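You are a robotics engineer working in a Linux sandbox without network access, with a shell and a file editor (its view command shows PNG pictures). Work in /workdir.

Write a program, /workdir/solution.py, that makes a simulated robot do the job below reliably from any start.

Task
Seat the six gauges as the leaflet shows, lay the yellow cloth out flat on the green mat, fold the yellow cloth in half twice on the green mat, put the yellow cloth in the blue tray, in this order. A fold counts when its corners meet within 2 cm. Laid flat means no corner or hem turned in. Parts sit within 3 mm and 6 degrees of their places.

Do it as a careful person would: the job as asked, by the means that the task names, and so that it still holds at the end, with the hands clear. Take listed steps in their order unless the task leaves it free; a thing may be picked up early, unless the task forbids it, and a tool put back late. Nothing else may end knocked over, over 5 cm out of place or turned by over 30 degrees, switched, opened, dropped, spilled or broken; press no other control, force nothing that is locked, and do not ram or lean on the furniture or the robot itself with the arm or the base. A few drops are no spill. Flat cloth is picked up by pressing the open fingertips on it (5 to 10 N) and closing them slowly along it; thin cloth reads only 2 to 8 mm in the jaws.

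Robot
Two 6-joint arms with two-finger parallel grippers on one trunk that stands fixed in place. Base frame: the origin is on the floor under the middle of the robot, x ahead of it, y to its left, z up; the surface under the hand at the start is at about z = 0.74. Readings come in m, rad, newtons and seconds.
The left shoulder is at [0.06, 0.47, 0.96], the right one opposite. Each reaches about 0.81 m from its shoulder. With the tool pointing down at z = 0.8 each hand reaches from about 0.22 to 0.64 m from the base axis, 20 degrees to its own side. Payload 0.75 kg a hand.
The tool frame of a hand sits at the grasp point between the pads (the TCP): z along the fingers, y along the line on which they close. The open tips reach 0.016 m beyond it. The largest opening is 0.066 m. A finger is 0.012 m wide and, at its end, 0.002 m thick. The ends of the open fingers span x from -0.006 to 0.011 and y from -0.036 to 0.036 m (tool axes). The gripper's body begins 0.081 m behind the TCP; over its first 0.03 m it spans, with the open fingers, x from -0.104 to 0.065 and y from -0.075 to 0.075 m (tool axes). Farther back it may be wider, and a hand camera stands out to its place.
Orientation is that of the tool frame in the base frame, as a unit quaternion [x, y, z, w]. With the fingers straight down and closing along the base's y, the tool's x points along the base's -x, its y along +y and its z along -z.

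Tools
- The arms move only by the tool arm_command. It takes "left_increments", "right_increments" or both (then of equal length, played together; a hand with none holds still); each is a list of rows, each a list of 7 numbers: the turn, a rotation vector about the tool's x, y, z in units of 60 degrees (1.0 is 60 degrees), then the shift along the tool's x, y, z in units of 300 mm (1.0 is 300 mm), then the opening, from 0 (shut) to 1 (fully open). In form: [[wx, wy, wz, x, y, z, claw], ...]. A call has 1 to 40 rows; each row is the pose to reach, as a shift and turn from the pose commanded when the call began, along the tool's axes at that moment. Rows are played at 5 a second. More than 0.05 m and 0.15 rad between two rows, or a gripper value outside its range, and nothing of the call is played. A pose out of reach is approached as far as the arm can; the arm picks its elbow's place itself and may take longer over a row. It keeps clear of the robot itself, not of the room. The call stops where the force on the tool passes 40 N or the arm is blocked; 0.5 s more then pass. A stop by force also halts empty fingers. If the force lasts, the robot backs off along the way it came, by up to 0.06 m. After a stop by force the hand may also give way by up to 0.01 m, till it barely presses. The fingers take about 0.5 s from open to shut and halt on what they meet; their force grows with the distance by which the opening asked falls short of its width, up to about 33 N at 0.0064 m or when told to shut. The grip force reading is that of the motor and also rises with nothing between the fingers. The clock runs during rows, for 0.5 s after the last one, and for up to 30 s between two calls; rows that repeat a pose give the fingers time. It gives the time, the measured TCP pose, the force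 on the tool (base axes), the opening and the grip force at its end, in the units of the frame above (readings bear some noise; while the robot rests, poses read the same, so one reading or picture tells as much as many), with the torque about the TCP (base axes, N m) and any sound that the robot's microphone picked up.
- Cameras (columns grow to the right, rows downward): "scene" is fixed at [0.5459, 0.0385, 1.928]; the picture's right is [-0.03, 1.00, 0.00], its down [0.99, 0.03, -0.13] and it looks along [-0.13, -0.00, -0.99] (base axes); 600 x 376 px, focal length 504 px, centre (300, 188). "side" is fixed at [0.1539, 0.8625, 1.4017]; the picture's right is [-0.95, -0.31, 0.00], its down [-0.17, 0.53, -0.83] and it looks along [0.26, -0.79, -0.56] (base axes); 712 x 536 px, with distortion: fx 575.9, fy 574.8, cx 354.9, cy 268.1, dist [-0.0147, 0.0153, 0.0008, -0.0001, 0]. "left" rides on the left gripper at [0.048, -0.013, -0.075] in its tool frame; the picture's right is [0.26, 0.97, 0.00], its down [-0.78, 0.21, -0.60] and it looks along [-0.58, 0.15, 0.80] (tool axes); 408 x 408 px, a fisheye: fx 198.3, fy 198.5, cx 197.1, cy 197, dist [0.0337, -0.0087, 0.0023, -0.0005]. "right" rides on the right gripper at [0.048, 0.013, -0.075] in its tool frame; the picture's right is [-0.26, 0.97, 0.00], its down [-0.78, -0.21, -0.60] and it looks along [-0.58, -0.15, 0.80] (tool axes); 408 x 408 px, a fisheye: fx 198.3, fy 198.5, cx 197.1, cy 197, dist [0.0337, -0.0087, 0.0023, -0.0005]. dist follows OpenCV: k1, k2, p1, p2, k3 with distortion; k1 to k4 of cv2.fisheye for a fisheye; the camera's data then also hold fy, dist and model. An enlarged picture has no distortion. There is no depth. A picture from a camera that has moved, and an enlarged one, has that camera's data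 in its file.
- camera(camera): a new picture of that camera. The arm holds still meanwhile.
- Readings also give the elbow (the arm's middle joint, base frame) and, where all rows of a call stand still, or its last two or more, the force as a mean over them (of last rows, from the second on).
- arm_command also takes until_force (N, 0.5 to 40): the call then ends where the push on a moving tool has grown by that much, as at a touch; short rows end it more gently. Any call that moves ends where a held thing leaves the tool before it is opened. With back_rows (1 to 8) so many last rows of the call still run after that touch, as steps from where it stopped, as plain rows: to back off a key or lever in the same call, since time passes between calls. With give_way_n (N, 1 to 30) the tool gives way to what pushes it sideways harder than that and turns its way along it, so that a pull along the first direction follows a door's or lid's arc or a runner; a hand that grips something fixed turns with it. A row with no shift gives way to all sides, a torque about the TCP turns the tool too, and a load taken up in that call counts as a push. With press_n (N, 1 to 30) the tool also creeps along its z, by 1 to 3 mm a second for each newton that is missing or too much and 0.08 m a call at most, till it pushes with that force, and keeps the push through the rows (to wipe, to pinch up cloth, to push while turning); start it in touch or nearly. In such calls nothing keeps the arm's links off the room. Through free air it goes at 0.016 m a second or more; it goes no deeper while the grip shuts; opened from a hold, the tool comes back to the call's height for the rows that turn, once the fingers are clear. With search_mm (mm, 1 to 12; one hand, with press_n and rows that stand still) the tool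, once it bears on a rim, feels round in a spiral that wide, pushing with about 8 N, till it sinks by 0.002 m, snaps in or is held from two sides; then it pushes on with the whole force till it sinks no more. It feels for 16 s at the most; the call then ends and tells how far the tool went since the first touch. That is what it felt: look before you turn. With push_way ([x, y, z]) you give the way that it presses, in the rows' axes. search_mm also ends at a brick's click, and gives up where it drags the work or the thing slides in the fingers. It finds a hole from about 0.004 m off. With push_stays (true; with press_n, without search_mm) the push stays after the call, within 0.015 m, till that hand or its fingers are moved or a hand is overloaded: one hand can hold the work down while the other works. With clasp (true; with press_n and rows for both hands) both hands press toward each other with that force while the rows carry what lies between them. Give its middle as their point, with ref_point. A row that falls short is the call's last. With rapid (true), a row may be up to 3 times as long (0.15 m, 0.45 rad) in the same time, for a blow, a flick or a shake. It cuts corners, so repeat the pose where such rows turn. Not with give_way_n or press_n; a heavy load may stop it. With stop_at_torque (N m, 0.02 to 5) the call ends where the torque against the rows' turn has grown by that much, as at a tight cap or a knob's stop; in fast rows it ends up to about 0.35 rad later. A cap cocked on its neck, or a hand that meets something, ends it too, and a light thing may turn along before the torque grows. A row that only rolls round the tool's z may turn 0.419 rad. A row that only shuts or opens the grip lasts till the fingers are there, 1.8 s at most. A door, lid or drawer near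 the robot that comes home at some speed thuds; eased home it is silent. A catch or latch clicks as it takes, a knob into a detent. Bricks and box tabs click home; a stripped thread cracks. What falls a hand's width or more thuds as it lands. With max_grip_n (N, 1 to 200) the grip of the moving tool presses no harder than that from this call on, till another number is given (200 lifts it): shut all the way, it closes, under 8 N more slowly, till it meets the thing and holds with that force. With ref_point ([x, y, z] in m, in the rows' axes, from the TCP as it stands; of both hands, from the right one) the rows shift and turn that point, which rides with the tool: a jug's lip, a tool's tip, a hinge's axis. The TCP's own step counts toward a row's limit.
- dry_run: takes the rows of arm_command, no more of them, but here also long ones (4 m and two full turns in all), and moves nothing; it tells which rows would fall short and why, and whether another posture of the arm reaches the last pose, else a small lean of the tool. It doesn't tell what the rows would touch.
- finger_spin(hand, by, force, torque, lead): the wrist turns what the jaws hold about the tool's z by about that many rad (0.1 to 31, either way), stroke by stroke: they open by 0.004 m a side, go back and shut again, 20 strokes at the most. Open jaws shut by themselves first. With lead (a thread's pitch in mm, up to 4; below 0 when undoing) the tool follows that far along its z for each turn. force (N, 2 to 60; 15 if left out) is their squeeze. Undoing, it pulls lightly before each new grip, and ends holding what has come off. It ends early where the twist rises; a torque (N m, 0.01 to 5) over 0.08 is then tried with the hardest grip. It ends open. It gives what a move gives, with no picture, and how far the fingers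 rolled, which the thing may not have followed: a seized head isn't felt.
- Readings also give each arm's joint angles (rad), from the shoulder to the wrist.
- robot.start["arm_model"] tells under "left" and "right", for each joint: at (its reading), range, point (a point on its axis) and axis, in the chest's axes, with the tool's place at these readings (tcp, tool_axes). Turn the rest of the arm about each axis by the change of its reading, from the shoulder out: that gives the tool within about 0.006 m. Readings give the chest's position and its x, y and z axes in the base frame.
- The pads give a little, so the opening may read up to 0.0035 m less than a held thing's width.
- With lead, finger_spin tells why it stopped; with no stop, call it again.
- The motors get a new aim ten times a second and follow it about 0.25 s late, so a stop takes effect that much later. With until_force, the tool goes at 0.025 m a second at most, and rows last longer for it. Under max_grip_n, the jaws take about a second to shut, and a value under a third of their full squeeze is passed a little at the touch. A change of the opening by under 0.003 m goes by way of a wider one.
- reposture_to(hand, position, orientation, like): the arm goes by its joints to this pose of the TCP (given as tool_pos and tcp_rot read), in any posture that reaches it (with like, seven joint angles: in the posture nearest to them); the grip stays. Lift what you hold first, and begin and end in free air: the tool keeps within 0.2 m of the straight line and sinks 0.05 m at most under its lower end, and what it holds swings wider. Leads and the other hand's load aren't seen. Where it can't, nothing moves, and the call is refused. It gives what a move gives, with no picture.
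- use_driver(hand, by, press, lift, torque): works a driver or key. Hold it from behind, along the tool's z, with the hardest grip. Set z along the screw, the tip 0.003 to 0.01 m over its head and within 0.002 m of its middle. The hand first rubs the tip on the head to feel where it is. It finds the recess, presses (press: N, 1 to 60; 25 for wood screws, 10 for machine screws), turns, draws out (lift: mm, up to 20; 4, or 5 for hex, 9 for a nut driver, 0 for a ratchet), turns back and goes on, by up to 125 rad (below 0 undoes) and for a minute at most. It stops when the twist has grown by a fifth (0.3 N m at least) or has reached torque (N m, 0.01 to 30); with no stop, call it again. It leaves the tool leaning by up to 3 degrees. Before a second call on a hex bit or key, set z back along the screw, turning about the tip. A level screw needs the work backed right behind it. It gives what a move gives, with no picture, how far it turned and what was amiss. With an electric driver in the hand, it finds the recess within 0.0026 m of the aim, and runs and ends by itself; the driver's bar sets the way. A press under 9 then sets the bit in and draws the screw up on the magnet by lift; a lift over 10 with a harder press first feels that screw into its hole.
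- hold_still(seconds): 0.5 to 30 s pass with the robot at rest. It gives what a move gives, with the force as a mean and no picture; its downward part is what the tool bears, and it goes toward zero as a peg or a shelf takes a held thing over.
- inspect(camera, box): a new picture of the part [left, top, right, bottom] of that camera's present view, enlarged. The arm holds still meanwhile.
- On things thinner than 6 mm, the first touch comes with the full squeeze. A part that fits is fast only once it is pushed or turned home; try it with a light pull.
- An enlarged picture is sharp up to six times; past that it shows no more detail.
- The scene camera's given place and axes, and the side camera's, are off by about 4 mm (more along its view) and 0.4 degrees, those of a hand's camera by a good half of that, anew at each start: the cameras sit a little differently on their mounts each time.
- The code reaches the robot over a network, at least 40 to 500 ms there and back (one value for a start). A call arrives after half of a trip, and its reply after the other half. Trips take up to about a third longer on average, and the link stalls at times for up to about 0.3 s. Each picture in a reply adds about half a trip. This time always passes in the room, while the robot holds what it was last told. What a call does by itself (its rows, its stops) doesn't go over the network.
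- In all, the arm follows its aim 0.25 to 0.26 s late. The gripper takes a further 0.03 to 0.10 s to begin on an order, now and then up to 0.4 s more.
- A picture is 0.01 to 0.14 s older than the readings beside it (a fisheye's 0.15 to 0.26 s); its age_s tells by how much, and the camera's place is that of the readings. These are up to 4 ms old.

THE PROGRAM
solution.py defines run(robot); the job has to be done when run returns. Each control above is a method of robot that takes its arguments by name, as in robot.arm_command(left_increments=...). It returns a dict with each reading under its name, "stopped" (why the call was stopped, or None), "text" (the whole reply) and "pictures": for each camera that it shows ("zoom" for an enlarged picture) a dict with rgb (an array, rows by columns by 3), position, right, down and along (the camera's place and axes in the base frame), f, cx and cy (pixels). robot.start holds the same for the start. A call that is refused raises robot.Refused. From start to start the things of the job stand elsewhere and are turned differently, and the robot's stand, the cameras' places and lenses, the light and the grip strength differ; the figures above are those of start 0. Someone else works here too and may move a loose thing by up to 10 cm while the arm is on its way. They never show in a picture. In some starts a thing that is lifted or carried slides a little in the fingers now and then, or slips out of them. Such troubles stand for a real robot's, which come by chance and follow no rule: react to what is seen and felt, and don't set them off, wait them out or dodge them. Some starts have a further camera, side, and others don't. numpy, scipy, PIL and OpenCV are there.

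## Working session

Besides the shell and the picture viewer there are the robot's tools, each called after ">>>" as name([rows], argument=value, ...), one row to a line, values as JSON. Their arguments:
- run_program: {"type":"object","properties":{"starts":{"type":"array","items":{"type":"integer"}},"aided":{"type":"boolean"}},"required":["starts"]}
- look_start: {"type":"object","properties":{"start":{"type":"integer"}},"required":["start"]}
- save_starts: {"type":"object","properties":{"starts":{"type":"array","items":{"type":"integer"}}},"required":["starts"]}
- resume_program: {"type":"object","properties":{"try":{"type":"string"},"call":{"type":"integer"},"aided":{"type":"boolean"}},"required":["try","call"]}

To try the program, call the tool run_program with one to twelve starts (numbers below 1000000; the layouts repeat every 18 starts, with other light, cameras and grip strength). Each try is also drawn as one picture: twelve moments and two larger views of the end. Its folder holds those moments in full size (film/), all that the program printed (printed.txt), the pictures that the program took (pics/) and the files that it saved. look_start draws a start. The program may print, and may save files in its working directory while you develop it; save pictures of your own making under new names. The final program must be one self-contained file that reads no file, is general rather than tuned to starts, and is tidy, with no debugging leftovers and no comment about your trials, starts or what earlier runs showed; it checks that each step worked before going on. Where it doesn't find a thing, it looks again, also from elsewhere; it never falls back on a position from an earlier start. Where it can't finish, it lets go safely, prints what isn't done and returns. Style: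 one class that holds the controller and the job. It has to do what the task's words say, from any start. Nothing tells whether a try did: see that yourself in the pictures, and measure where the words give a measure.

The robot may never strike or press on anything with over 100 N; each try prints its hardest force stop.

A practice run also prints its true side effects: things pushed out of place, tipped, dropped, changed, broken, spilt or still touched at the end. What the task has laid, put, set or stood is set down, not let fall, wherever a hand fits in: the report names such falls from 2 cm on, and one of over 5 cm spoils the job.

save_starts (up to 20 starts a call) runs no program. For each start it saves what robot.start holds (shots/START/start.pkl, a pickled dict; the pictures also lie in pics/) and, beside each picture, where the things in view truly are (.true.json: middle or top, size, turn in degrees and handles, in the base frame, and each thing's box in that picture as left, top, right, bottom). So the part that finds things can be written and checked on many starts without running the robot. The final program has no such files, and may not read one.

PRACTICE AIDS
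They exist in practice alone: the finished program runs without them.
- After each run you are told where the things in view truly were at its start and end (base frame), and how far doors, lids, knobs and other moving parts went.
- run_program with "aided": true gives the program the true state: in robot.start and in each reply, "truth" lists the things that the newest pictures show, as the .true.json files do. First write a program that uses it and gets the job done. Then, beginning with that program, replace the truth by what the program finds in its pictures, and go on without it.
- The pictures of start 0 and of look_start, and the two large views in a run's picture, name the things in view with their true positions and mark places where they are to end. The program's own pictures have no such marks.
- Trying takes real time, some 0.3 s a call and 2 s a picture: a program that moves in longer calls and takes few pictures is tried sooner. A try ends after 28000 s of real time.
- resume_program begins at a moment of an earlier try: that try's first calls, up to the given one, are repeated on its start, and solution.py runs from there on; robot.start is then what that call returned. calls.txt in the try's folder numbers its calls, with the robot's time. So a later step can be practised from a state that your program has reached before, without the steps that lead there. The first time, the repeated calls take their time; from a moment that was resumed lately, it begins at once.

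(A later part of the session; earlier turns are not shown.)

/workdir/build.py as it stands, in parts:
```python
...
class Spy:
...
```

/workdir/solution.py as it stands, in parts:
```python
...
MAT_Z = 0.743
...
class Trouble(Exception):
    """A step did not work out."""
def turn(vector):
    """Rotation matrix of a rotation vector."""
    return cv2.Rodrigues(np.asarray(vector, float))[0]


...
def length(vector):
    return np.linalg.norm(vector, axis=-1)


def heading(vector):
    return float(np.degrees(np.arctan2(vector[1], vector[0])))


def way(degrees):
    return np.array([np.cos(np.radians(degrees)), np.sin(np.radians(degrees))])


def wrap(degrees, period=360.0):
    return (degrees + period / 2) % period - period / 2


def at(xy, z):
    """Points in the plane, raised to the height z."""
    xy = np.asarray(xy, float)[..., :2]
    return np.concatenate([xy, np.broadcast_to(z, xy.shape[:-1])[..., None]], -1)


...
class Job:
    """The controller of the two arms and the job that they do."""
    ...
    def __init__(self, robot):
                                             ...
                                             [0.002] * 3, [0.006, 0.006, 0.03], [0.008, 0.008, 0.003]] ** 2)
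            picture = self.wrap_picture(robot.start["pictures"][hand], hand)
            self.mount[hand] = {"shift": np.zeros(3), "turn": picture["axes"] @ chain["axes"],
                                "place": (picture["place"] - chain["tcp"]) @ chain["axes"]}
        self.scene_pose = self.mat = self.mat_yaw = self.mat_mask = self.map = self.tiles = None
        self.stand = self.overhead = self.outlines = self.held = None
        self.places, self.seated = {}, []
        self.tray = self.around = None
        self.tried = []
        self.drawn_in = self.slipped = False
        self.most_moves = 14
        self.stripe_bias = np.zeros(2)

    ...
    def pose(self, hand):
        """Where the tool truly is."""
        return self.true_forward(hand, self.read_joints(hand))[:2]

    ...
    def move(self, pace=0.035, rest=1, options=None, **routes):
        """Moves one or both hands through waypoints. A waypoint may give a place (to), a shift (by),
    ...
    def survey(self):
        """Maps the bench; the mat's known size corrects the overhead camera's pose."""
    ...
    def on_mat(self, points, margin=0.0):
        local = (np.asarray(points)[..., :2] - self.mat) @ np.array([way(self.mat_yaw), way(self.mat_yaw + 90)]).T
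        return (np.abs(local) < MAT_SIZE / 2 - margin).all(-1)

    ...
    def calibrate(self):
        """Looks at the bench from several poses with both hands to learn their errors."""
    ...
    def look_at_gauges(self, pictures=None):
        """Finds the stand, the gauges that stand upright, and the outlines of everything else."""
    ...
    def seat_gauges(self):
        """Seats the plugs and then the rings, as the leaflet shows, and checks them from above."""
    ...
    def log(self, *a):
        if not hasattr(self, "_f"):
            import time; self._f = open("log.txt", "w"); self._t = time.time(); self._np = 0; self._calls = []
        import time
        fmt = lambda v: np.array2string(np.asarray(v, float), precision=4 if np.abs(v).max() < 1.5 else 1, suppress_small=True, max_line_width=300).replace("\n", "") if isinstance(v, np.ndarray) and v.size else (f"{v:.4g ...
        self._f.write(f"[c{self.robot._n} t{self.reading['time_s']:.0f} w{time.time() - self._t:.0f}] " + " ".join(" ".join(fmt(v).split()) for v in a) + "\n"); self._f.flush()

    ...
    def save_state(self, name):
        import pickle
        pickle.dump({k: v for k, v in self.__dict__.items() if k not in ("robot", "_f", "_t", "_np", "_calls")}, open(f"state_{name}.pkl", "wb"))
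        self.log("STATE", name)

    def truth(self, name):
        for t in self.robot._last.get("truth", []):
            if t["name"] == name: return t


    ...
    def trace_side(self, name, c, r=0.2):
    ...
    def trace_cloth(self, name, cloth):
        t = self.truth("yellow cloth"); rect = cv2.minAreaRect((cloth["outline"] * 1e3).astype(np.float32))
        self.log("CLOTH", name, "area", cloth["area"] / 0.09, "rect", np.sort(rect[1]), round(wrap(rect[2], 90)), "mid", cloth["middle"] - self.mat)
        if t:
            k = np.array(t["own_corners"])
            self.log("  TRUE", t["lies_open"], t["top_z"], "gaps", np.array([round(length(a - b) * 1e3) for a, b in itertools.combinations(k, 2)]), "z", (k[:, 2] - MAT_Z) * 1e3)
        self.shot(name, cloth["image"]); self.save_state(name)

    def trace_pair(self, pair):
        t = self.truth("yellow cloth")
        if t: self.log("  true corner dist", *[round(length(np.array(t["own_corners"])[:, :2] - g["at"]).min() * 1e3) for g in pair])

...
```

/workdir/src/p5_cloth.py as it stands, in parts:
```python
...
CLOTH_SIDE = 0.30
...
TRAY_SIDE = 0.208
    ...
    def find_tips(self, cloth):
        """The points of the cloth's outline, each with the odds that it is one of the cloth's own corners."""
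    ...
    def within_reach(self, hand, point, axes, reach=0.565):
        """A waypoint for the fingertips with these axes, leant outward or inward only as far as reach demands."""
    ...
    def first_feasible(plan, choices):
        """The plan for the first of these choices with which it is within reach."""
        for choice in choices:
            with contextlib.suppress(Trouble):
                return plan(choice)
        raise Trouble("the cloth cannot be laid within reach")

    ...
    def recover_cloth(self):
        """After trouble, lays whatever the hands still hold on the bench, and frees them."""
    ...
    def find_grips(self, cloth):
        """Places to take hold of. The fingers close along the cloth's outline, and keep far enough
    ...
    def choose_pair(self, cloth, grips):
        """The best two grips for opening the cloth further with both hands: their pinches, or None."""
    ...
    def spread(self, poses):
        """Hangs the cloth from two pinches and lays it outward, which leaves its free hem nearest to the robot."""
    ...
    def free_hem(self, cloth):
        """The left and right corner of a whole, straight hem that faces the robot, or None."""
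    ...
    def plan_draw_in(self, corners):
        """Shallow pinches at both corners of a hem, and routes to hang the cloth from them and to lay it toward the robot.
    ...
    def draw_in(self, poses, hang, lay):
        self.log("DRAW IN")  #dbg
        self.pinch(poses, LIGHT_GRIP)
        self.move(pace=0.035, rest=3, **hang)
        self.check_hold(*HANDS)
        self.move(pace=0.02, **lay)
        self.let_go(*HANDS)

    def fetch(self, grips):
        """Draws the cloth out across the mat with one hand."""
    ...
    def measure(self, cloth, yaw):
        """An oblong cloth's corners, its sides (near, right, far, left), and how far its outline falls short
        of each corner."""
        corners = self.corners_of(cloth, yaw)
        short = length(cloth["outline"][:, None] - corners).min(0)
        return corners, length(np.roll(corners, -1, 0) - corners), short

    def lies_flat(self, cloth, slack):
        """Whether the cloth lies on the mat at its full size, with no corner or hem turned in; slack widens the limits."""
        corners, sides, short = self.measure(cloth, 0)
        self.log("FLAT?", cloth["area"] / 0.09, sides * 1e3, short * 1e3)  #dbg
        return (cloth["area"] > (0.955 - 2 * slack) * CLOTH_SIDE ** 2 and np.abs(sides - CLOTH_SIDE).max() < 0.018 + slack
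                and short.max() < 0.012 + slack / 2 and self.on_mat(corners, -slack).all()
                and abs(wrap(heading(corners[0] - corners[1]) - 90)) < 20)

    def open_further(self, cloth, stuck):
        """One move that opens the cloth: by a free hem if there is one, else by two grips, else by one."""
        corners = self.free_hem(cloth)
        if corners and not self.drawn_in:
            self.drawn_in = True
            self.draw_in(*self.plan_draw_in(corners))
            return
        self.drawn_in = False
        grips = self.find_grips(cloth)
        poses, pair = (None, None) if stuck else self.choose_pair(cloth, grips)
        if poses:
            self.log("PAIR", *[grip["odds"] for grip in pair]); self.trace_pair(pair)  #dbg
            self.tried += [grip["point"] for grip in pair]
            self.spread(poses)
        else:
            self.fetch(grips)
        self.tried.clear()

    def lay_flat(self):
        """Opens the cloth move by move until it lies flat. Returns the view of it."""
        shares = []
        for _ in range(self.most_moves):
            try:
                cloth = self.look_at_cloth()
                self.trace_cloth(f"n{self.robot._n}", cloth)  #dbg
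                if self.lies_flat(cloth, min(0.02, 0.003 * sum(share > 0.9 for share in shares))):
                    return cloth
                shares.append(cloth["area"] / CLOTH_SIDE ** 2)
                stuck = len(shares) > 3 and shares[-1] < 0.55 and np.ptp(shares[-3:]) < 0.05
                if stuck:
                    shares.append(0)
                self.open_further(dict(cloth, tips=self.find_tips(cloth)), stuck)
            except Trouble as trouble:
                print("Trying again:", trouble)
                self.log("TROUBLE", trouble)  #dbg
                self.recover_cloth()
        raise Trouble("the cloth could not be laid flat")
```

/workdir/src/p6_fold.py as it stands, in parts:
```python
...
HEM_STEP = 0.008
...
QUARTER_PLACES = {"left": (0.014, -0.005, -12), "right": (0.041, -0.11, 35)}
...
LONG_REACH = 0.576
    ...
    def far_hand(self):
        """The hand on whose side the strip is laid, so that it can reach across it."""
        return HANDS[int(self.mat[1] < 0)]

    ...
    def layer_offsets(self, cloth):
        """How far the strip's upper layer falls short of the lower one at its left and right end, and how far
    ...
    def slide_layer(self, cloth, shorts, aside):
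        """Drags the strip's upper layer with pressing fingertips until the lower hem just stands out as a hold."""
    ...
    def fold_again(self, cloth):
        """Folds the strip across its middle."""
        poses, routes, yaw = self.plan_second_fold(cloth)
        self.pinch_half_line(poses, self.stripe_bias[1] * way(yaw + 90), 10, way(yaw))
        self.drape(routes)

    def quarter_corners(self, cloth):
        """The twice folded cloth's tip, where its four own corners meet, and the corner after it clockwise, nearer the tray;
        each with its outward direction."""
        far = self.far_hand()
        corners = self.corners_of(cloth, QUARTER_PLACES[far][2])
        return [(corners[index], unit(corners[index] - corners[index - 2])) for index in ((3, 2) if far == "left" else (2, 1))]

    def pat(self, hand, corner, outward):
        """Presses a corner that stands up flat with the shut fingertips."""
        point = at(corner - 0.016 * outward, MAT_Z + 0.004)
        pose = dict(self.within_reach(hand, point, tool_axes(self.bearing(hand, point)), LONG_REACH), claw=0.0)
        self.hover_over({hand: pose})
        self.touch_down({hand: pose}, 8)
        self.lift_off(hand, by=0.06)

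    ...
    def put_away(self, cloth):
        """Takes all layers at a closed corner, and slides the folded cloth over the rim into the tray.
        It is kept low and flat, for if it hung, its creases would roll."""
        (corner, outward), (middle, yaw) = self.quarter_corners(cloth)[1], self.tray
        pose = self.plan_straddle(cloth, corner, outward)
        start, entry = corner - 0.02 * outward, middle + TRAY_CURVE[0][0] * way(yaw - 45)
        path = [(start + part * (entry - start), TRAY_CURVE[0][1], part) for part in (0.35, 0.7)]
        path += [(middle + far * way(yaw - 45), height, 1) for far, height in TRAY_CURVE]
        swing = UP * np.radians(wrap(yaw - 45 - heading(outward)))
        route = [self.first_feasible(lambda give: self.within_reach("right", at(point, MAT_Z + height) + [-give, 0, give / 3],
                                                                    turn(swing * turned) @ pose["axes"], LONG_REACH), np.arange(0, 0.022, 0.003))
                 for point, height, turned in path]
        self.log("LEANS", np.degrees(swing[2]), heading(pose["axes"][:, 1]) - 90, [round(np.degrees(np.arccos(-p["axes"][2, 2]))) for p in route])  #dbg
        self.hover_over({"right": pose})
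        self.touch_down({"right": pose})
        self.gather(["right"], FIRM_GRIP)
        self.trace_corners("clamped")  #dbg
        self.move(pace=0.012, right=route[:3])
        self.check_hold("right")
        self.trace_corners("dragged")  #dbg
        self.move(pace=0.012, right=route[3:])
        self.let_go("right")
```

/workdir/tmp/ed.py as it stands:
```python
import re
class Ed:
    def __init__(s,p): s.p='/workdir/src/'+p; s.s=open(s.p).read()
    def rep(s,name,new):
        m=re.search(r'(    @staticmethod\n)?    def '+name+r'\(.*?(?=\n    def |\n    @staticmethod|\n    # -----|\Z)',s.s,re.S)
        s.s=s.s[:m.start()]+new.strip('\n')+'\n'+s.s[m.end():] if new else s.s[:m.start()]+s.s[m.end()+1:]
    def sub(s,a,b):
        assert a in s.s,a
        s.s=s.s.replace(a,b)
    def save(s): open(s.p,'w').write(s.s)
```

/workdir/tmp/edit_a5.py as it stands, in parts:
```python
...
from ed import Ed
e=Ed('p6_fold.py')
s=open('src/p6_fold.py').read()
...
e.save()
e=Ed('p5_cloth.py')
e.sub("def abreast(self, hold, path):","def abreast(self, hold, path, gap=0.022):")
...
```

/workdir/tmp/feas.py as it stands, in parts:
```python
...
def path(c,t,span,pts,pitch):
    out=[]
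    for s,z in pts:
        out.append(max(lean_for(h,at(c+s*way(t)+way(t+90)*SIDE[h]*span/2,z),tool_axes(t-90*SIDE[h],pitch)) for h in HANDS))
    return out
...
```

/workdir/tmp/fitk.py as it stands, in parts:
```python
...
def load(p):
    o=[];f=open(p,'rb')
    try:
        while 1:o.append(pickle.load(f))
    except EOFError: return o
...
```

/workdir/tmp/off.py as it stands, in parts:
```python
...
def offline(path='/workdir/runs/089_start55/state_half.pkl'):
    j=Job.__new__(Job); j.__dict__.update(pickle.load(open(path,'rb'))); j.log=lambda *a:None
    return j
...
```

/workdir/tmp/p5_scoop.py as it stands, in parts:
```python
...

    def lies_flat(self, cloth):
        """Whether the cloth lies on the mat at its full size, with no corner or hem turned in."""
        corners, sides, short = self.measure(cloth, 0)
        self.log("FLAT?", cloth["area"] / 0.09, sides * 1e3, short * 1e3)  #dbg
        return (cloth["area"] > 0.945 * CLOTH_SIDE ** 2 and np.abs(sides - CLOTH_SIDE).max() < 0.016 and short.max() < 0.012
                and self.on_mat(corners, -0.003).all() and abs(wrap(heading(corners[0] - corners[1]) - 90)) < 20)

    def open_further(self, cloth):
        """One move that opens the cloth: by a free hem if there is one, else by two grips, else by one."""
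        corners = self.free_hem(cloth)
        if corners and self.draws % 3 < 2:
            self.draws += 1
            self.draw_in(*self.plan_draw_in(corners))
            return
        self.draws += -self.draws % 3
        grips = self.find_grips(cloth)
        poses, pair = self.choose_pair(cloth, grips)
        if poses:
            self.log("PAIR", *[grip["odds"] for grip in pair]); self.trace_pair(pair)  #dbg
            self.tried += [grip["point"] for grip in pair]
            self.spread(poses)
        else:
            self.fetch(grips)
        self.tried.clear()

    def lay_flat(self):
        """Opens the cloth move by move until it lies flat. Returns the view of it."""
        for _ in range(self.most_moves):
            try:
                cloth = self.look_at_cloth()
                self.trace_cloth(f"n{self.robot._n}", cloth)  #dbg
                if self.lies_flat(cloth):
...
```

```bash
cd /workdir && grep -n -B6 -A4 "flip" runs/048_start58/log.txt | cut -c1-220 | head -60; grep -c flip runs/065*/log.txt; grep -n "def move" -A75 src/p1_arm.py; cat exp/e24.py; cat build.py
```

```text
166-[c74 t132 w209] locate left 0.74 [-0. 0.2422 -0.47 ] [-0.1256 -0.0475 -0.0069]
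167-[c74 t132 w209] hover black plug [0.4092 0.293 0.74 ] [-0.518 0.0528 0. ] 0.64
168-[c74 t132 w209] dump hover
169-[c75 t134 w210] mv 5 l:[0.408,0.295,0.82] e[0.1,-2.3,0.9] F[3,2,5] w48.1 g0.0
170-[c76 t136 w211] mv 2 l:[0.408,0.295,0.82] e[0.1,-2.2,0.8] F[3,1,6] w31.0 g32.7
171-[c76 t136 w211] GRIP black plug 0.031 [56.5 1. 56.6]
172:[c76 t136 w211] TROUBLE held the left wrist would have to flip
173:[c76 t136 w212] TROUBLE the left wrist would have to flip
174-[c77 t138 w212] mv 2 l:[0.408,0.295,0.82] e[0.7,-3.1,1.8] F[0,-1,6] w31.0 g32.4 {'until_force': 15}
175-[c78 t139 w213] mv 1 l:[0.407,0.295,0.818] e[-0.2,-2.3,0.5] F[0,-2,5] w39.1 g0.0
176-[c80 t144 w215] mv 4 l:[0.154,0.221,1.055] e[4.2,1.2,-5.1] F[5,-12,4] w39.1 g0.1
177-[c84 t144 w217] dump gauges
runs/065_start55/log.txt:0
runs/065_start56/log.txt:0
runs/065_start57/log.txt:0
runs/065_start59/log.txt:0
150:    def move(self, pace=0.035, rest=1, options=None, **routes):
151-        """Moves one or both hands through waypoints. A waypoint may give a place (to), a shift (by),
152-        an orientation (axes), an opening (claw) and a least number of rows."""
153-        routes = {hand: route if isinstance(route, list) else [route] for hand, route in routes.items()}
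154-        paths, aims, ends = self.plan(routes, pace), {}, {}
155-        for hand, path in paths.items():
156-            joints, slide = self.joints[hand], self.slide[hand]
157-            aims[hand] = [(*self.aim[hand], self.claw[hand])]
158-            for place, axes, claw in path:
159-                before, joints = joints, self.inverse(hand, place - self.offset[hand], axes, joints)
160-                if abs(joints[3]) > max(2.3, abs(before[3])):
161-                    raise Trouble(f"the {hand} wrist would have to flip")
162-                slide = np.clip(slide + (joints - before) / 0.002, -1, 1)
163-                aims[hand].append((*self.forward(hand, joints + self.lag(hand, joints, slide))[:2], claw))
164-            ends[hand] = joints, slide, path[-1][:2]
165-        for hand in paths:
166-            self.joints[hand], self.slide[hand], self.goal[hand] = ends[hand]
167-        self.play(aims, rest, options or {})
168-
169-    def play(self, aims, rest, options):
170-        """Sends motor aims as rows; it is trouble if they are stopped or end far from the goal."""
171-        rows = {hand: [] for hand in aims}
172-        for pairs in zip(*(zip(aim, aim[1:]) for aim in aims.values())):
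173-            spins = [turn_of(start[1].T @ end[1]) for start, end in pairs]
174-            count = max(max(length(end[0] - start[0]) / 0.048, length(spin) / 0.145, 1.0)
175-                        for (start, end), spin in zip(pairs, spins))
176-            for hand, (start, end), spin in zip(aims, pairs, spins):
177-                for part in np.linspace(0, 1, int(np.ceil(count)) + 1)[1:]:
178-                    rows[hand].append((start[0] + part * (end[0] - start[0]), start[1] @ turn(part * spin),
179-                                       start[2] + part * (end[2] - start[2])))
180-        rows = {hand: path + path[-1:] * rest for hand, path in rows.items()}
181-        for first in range(0, len(next(iter(rows.values()))), 40):
182-            call = {}
183-            for hand, path in rows.items():
184-                place, axes = self.aim[hand]
185-                call[hand + "_increments"] = [
186-                    np.r_[turn_of(axes.T @ row[1]) / (np.pi / 3), (row[0] - place) @ axes / 0.3,
187-                          np.clip(row[2], 0, 1)].tolist() for row in path[first:first + 40]]
188-            self.reading = self.robot.arm_command(**call, **options)
189-            for hand, path in rows.items():
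190-                last = path[first:first + 40][-1]
191-                self.aim[hand], self.claw[hand] = last[:2], last[2]
192-            self.trace_call(rows, options)  #dbg
193-            if self.reading["stopped"] or "out of reach" in self.reading["text"]:
194-                short = max(length(self.pose(hand)[0] - self.goal[hand][0]) for hand in rows)
195-                for hand in rows:
196-                    self.resume(hand, exact=bool(self.reading["stopped"]))
197-                if self.reading["stopped"] or short > 0.025:
198-                    raise Trouble(self.reading["stopped"] or "a pose is out of reach")
199-                return
200-
201-    def resume(self, hand, exact):
202-        """Takes up the pose at which a call has left a hand."""
203-        joints = self.joints[hand] = self.read_joints(hand)
204-        self.goal[hand], self.offset[hand] = self.pose(hand), np.zeros(3)
205-        self.aim[hand] = self.forward(hand, joints + (0 if exact else self.lag(hand, joints, 0)))[:2]
206-        if self.claw[hand] > 0:
207-            self.claw[hand] = min(1.0, self.opening(hand) / MAX_OPENING)
208-
209-    def trim(self, hand, point=np.zeros(3), share=1.0):
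210-        """Makes later moves allow for how far a point of the tool rests from where it was sent."""
211-        (place, axes), (sent, sent_axes, _) = self.pose(hand), self.true_forward(hand, self.joints[hand])
212-        self.offset[hand] = self.offset[hand] + share * (place - sent + (axes - sent_axes) @ point - self.offset[hand])
213-
214-    def regain_posture(self, hand, place, axes):
215-        """Goes by the joints to a pose in free air, in the arm's usual posture."""
216-        joints = self.chain[hand]["at"]
217-        for part in np.linspace(0, 1, 9)[1:]:
218-            start, start_axes = self.chain[hand]["tcp"], self.chain[hand]["axes"]
219-            joints = self.inverse(hand, start + part * (place - start), start_axes @ turn(part * turn_of(start_axes.T @ axes)), joints)
220-        aim = self.forward(hand, joints + self.lag(hand, joints, 0))[:2]
221-        self.reading = self.robot.reposture_to(hand=hand, position=aim[0].tolist(), like=np.insert(joints, 2, 0).tolist(),
222-                                               orientation=Rotation.from_matrix(aim[1]).as_quat().tolist())
223-        self.aim[hand], self.goal[hand], self.joints[hand], self.offset[hand] = aim, (place, axes), joints, np.zeros(3)
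224-
225-    def park(self, *hands):
def run(robot):
    j=Job(Spy(robot)); j.log('go'); j.survey(); j.calibrate()
    try: j.seat_gauges()
    except Trouble as e: j.log('GAUGES FAILED',e); j.look_at_gauges()
    j.log('GAUGES DONE',len(j.seated)); j.save_state('seated')
    cloth=j.lay_flat(); j.log('IS FLAT'); j.save_state('flat')
    j.fold_once(cloth)
    j.trace_cloth('half',j.look_at_cloth())
"""build.py [final | experiment.py]"""
import sys,glob,re,os
os.chdir('/workdir')
arg=sys.argv[1] if len(sys.argv)>1 else None
parts=[open(f).read() for f in sorted(glob.glob('src/p*.py'))]
consts=''; inits=''
for i,p in enumerate(parts):
    m=re.search(r'#BEGIN CONSTANTS\n(.*?)#END CONSTANTS\n',p,re.S)
    if m: consts+='\n'+m.group(1); p=p.replace(m.group(0),'')
    parts[i]=p
src=''.join(parts).replace('#CONSTANTS\n',consts).replace('        #INIT\n',open('src/init.txt').read())
if arg=='final':
    src='\n'.join(l for l in src.split('\n') if '#dbg' not in l).rstrip()+'\n\n\ndef run(robot):\n    Job(robot).run()\n'
    open('solution.py','w').write(src)
else:
    src+=open('src/dbg.py').read()+'''
class Spy:
    def __init__(s,r): s.r=r; s.start=r.start; s.Refused=r.Refused; s._n=0; s._last=r.start
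    def __getattr__(s,k):
        def f(**kw):
            s._n+=1; o=getattr(s.r,k)(**kw)
            if 'truth' in o: s._last=o
            return o
        return f
def restore(robot,path):
    import pickle
    j=Job.__new__(Job); j.__dict__.update(pickle.load(open(path,'rb'))); j.robot=Spy(robot)
    j.seated=[BYNAME[g[0]] for g in getattr(j,'seated',[])]
    for k in ('places',): setattr(j,k,{BYNAME[g[0]]:v for g,v in getattr(j,k,{}).items()})
    j.__dict__.setdefault('offset',{h:np.zeros(3) for h in HANDS})
    return j
BYNAME={g.name:g for g in GAUGES}
import copyreg; copyreg.pickle(Gauge,lambda g:(tuple,(tuple(g),)))
cv2.setNumThreads(1)
'''
    open('dev.py','w').write(src)
    open('solution.py','w').write(src+(open(arg).read() if arg else 'def run(robot):\n    Job(Spy(robot)).run()\n'))
```

```bash
cd /workdir && cat > tmp/edit1.py <<'EOF'
import sys; sys.path.insert(0,'tmp')
from ed import Ed
e=Ed('p5_cloth.py')
e.rep('open_further','''    def open_further(self, cloth):
        """One move that opens the cloth: by a free hem if there is one, else by two grips, else, or if those
        have got nowhere, by one."""
        cloth = dict(cloth, tips=self.find_tips(cloth))
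        self.shares.append(cloth["area"] / CLOTH_SIDE ** 2)
        stuck = len(self.shares) > 3 and self.shares[-1] < 0.55 and np.ptp(self.shares[-3:]) < 0.05
        if stuck:
            self.shares.append(0)
        corners = self.free_hem(cloth)
        if corners and not self.drawn_in:
            self.drawn_in = True
            self.draw_in(*self.plan_draw_in(corners))
            return
        self.drawn_in = False
        grips = self.find_grips(cloth)
        poses, pair = (None, None) if stuck else self.choose_pair(cloth, grips)
        if poses:
            self.log("PAIR", *[grip["odds"] for grip in pair]); self.trace_pair(pair)  #dbg
            self.tried += [grip["point"] for grip in pair]
            self.spread(poses)
        else:
            self.fetch(grips)
        self.tried.clear()
''')
e.rep('lay_flat','')
e.rep('lies_flat','''    def lies_flat(self, cloth):
        """Whether the cloth lies on the mat at its full size, with no corner or hem turned in. The limits widen
        a little each time that it has come close."""
        corners, sides, short = self.measure(cloth, 0)
        slack = min(0.02, 0.003 * sum(share > 0.9 for share in self.shares))
        self.log("FLAT?", cloth["area"] / 0.09, sides * 1e3, short * 1e3)  #dbg
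        return (cloth["area"] > (0.955 - 2 * slack) * CLOTH_SIDE ** 2 and np.abs(sides - CLOTH_SIDE).max() < 0.018 + slack
                and short.max() < 0.012 + slack / 2 and self.on_mat(corners, -slack).all()
                and abs(wrap(heading(corners[0] - corners[1]) - 90)) < 20)
''')
e.save()
e=Ed('p6_fold.py')
e.sub('''        route = [self.first_feasible(lambda give: self.within_reach("right", at(point, MAT_Z + height) + [-give, 0, give / 3],
                                                                    turn(swing * turned) @ pose["axes"], LONG_REACH), np.arange(0, 0.022, 0.003))
''','''        route = [self.first_feasible(lambda give: self.within_reach("right", at(point + give * way(yaw + 135), MAT_Z + height + give / 3),
                                                                    turn(swing * turned) @ pose["axes"], LONG_REACH), np.arange(0, 0.031, 0.003))
''')
e.save()
s=open('src/init.txt').read()
s=s.replace("        self.tried = []\n","        self.tried, self.shares = [], []\n").replace("        self.most_moves = 14\n","        self.folds = self.touch_ups = 0\n")
open('src/init.txt','w').write(s)
EOF
python3 tmp/edit1.py; python3 build.py; python3 tmp/k5.py | sed -n 5p; cat > src/p7_job.py <<'EOF'
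#BEGIN CONSTANTS
MOST_CLOTH_MOVES = 60
#END CONSTANTS
    # ---------------------------------------------------------------- the job

    def is_strip(self, cloth):
        """Whether the cloth lies on the mat as a strip of half its size, with its long sides across the robot's view."""
        corners, sides, short = self.measure(cloth, 0)
        self.log("STRIP?", cloth["area"] / 0.09, sides * 1e3, short * 1e3)  #dbg
        return (0.45 < cloth["area"] / CLOTH_SIDE ** 2 < 0.58 and np.abs(sides[::2] - CLOTH_SIDE).max() < 0.025
                and np.abs(sides[1::2] - 0.155).max() < 0.025 and short.max() < 0.025
                and abs(wrap(heading(corners[0] - corners[1]) - 90)) < 20)

    def is_quarter(self, cloth):
        """Whether the cloth lies folded to a square of a quarter of its size."""
        corners, sides, short = self.measure(cloth, QUARTER_PLACES[self.far_hand()][2])
        self.log("QUARTER?", cloth["area"] / 0.09, sides * 1e3, short * 1e3)  #dbg
        return 0.22 < cloth["area"] / CLOTH_SIDE ** 2 < 0.29 and np.abs(sides - 0.15).max() < 0.025 and short.max() < 0.025

    def in_tray(self, cloth):
        middle, yaw = self.tray
        return np.abs((cloth["outline"] - middle) @ np.array([way(yaw), way(yaw + 90)]).T).max() < TRAY_SIDE / 2 - 0.003

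    def work_on_strip(self, cloth):
        """Evens the strip's layers, or folds it again once they are even. Returns whether it is worth going on with."""
        shorts, aside = self.layer_offsets(cloth)
        misfit = max(abs(shorts.mean() - HEM_STEP) / 0.003, np.ptp(shorts) / 0.008, abs(aside) / 0.007)
        if misfit < 1 + 0.2 * self.touch_ups:
            self.fold_again(cloth)
            self.folds, self.touch_ups = 2, 0
        elif self.touch_ups < 4:
            self.touch_ups += 1
            self.slide_layer(cloth, shorts, aside)
        else:
            return False
        return True

    def work_on_cloth(self, cloth):
        """Makes the next move with the cloth as it lies now; a fold that has come out badly is undone.
        Returns whether the cloth is done."""
        if self.folds == 2 and self.is_quarter(cloth):
            if self.in_tray(cloth):
                return True
            self.touch_ups += 1
            if self.touch_ups == 1:
                self.pat(self.far_hand(), *self.quarter_corners(cloth)[0])
                return False
            if self.touch_ups < 5:
                self.put_away(cloth)
                return False
        if self.folds == 1 and self.is_strip(cloth) and self.work_on_strip(cloth):
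            return False
        self.folds = self.touch_ups = 0
        if self.lies_flat(cloth):
            self.fold_once(cloth)
            self.folds, self.shares = 1, []
        else:
            self.open_further(cloth)
        return False

    def do_cloth(self):
        """Lays the cloth flat, folds it twice and puts it into the tray, with a look before each move."""
        for _ in range(MOST_CLOTH_MOVES):
            try:
                cloth = self.look_at_cloth()
                self.trace_cloth(f"n{self.robot._n}f{self.folds}", cloth)  #dbg
                if self.work_on_cloth(cloth):
                    return
            except Trouble as trouble:
                print("Trying again:", trouble)
                self.log("TROUBLE", trouble)  #dbg
                with contextlib.suppress(Trouble):
                    self.recover_cloth()
        raise Trouble("the yellow cloth is not folded and in the tray")
EOF
cat > exp/e60.py <<'EOF'
import time
class Dev(Job):
    cap=1900
    def true_gap(self):
        k=np.array(self.truth("yellow cloth")["own_corners"]); return length(k[:,None]-k).max()
    def look_at_cloth(self):
        if time.time()-self._t>self.cap and self.folds==0: self.log('OUT OF TIME'); raise TimeoutError
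        self.pics=self.folds>0
        return Job.look_at_cloth(self)
    def is_quarter(self,cloth):
        ok=Job.is_quarter(self,cloth); self.log('TRUEGAP',self.touch_ups,ok,self.in_tray(cloth),round(self.true_gap()*1e3))
        self.trace_side('qs',at(cloth['middle'],0.75),0.12)
        return ok
    def fold_once(self,cloth):
        self.pics=True; self.log('FOLD1'); Job.fold_once(self,cloth)
def run(robot):
    j=Dev(Spy(robot)); j.log('go'); j.survey(); j.calibrate()
    try: j.seat_gauges()
    except Trouble as e: j.log('GAUGES FAILED',e); j.look_at_gauges()
    j.log('GAUGES DONE',len(j.seated)); j.save_state('seated')
    try: j.do_cloth(); j.log('ALL DONE')
    except (TimeoutError,Trouble) as e: j.log('FAILED',e)
EOF
./go.sh e60; python3 -c "
import ast;ast.parse(open('solution.py').read())"; cat go.sh last.sh sl.sh; cat tmp/off.py
```

```text
(0.561, -0.03) [[49, 45, 39, 39, 39, 37, 37, 37], [23, 29, 38, 43, 34, 18, 18, 18]] [[-0.1, 1.7, 0.8], [1.0, 2.0, 0.4]] on mat 5 [0, 0, 22] [55, -100, [0, 0, 0, 0, 26, 33]] [0.9, 2.4, 0.0]
#!/bin/bash
cd /workdir; cat exp/common.py exp/$1.py > tmp/e.py; python3 build.py tmp/e.py; python3 -m py_compile solution.py
#!/bin/bash
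# summary of the newest run + sheet
d=$(ls -d runs/* | tail -1); date +%T; echo $d; tail -3 $d/printed.txt | cut -c1-300
grep -v " mv \|dump\|STATE\|tray \[\|locate" $d/log.txt | cut -c1-220
python3 zs.py $(basename $d) ${1:-5} ${2:-300}
#!/bin/bash
# short log of the newest run
W=${W:-170} /workdir/lg.sh $1 | cut -d' ' -f1,4- | grep -v "locate\|dump\|STATE\|tray \| mv "
import sys,pickle,types,numpy as np
sys.path.insert(0,'/workdir')
import solution as S
from solution import *
def offline(path='/workdir/runs/089_start55/state_half.pkl'):
    j=Job.__new__(Job); j.__dict__.update(pickle.load(open(path,'rb'))); j.log=lambda *a:None
    return j
def set_mat(j,m):
    d=np.array(m)-j.mat; j.mat=np.array(m,float); j.around=j.around+np.r_[d,0,0]; j.tray=(j.tray[0]+d,j.tray[1])
MATS=[(.461,-.03),(.511,.02),(.461,-.13),(.511,-.08),(.561,-.03),(.461,.07),(.461,-.08)]
import glob,cv2
from PIL import Image
def show(ims,cols=6,path='/workdir/tmp/sheet.png'):
    w=max(i.shape[1] for i in ims); rows=[]
    for k in range(0,len(ims),cols):
        r=ims[k:k+cols]; R=np.zeros((max(i.shape[0] for i in r),w*cols,3),np.uint8)
        for n,i in enumerate(r): R[:i.shape[0],n*w:n*w+i.shape[1]]=i[...,:3]
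        rows.append(R)
    Image.fromarray(np.vstack(rows)).save(path)
```

```bash
cd /workdir && cat > tmp/edit1.py <<'EOF'
import sys; sys.path.insert(0,'tmp')
from ed import Ed
e=Ed('p7_job.py')
e.rep('work_on_strip','''    def work_on_strip(self, cloth):
        """Evens the strip's layers, or folds it again once they are even."""
        self.touch_ups += 1
        shorts, aside = self.layer_offsets(cloth)
        misfit = max(abs(shorts.mean() - HEM_STEP) / 0.003, np.ptp(shorts) / 0.008, abs(aside) / 0.007)
        if misfit < 0.8 + 0.2 * self.touch_ups:
            self.fold_again(cloth)
            self.folds, self.touch_ups = 2, 0
        else:
            self.slide_layer(cloth, shorts, aside)
''')
e.sub('''        if self.folds == 1 and self.is_strip(cloth) and self.work_on_strip(cloth):
''','''        if self.folds == 1 and self.touch_ups < 6 and self.is_strip(cloth):
            self.work_on_strip(cloth)
''')
e.save()
EOF
python3 tmp/edit1.py; ./go.sh e60; python3 - <<'EOF'
import sys; sys.path.insert(0,'/workdir/tmp')
from off import *
import glob
for f in sorted(glob.glob('/workdir/runs/133_start57/d_*cloth.pkl')):
    j=offline('/workdir/runs/133_start57/state_half0.pkl'); j.shares=[]; c=pickle.load(open(f,'rb'))['cloth']
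    print(f[-18:],j.lies_flat(c),j.is_strip(c),j.is_quarter(c),j.in_tray(c))
EOF
```

```text
7/d_0003_cloth.pkl True False False False
7/d_0027_cloth.pkl False True False False
7/d_0040_cloth.pkl False True False False
7/d_0052_cloth.pkl False True False False
7/d_0080_cloth.pkl False False True False
7/d_0090_cloth.pkl False False True False
7/d_0112_cloth.pkl False False True True
```

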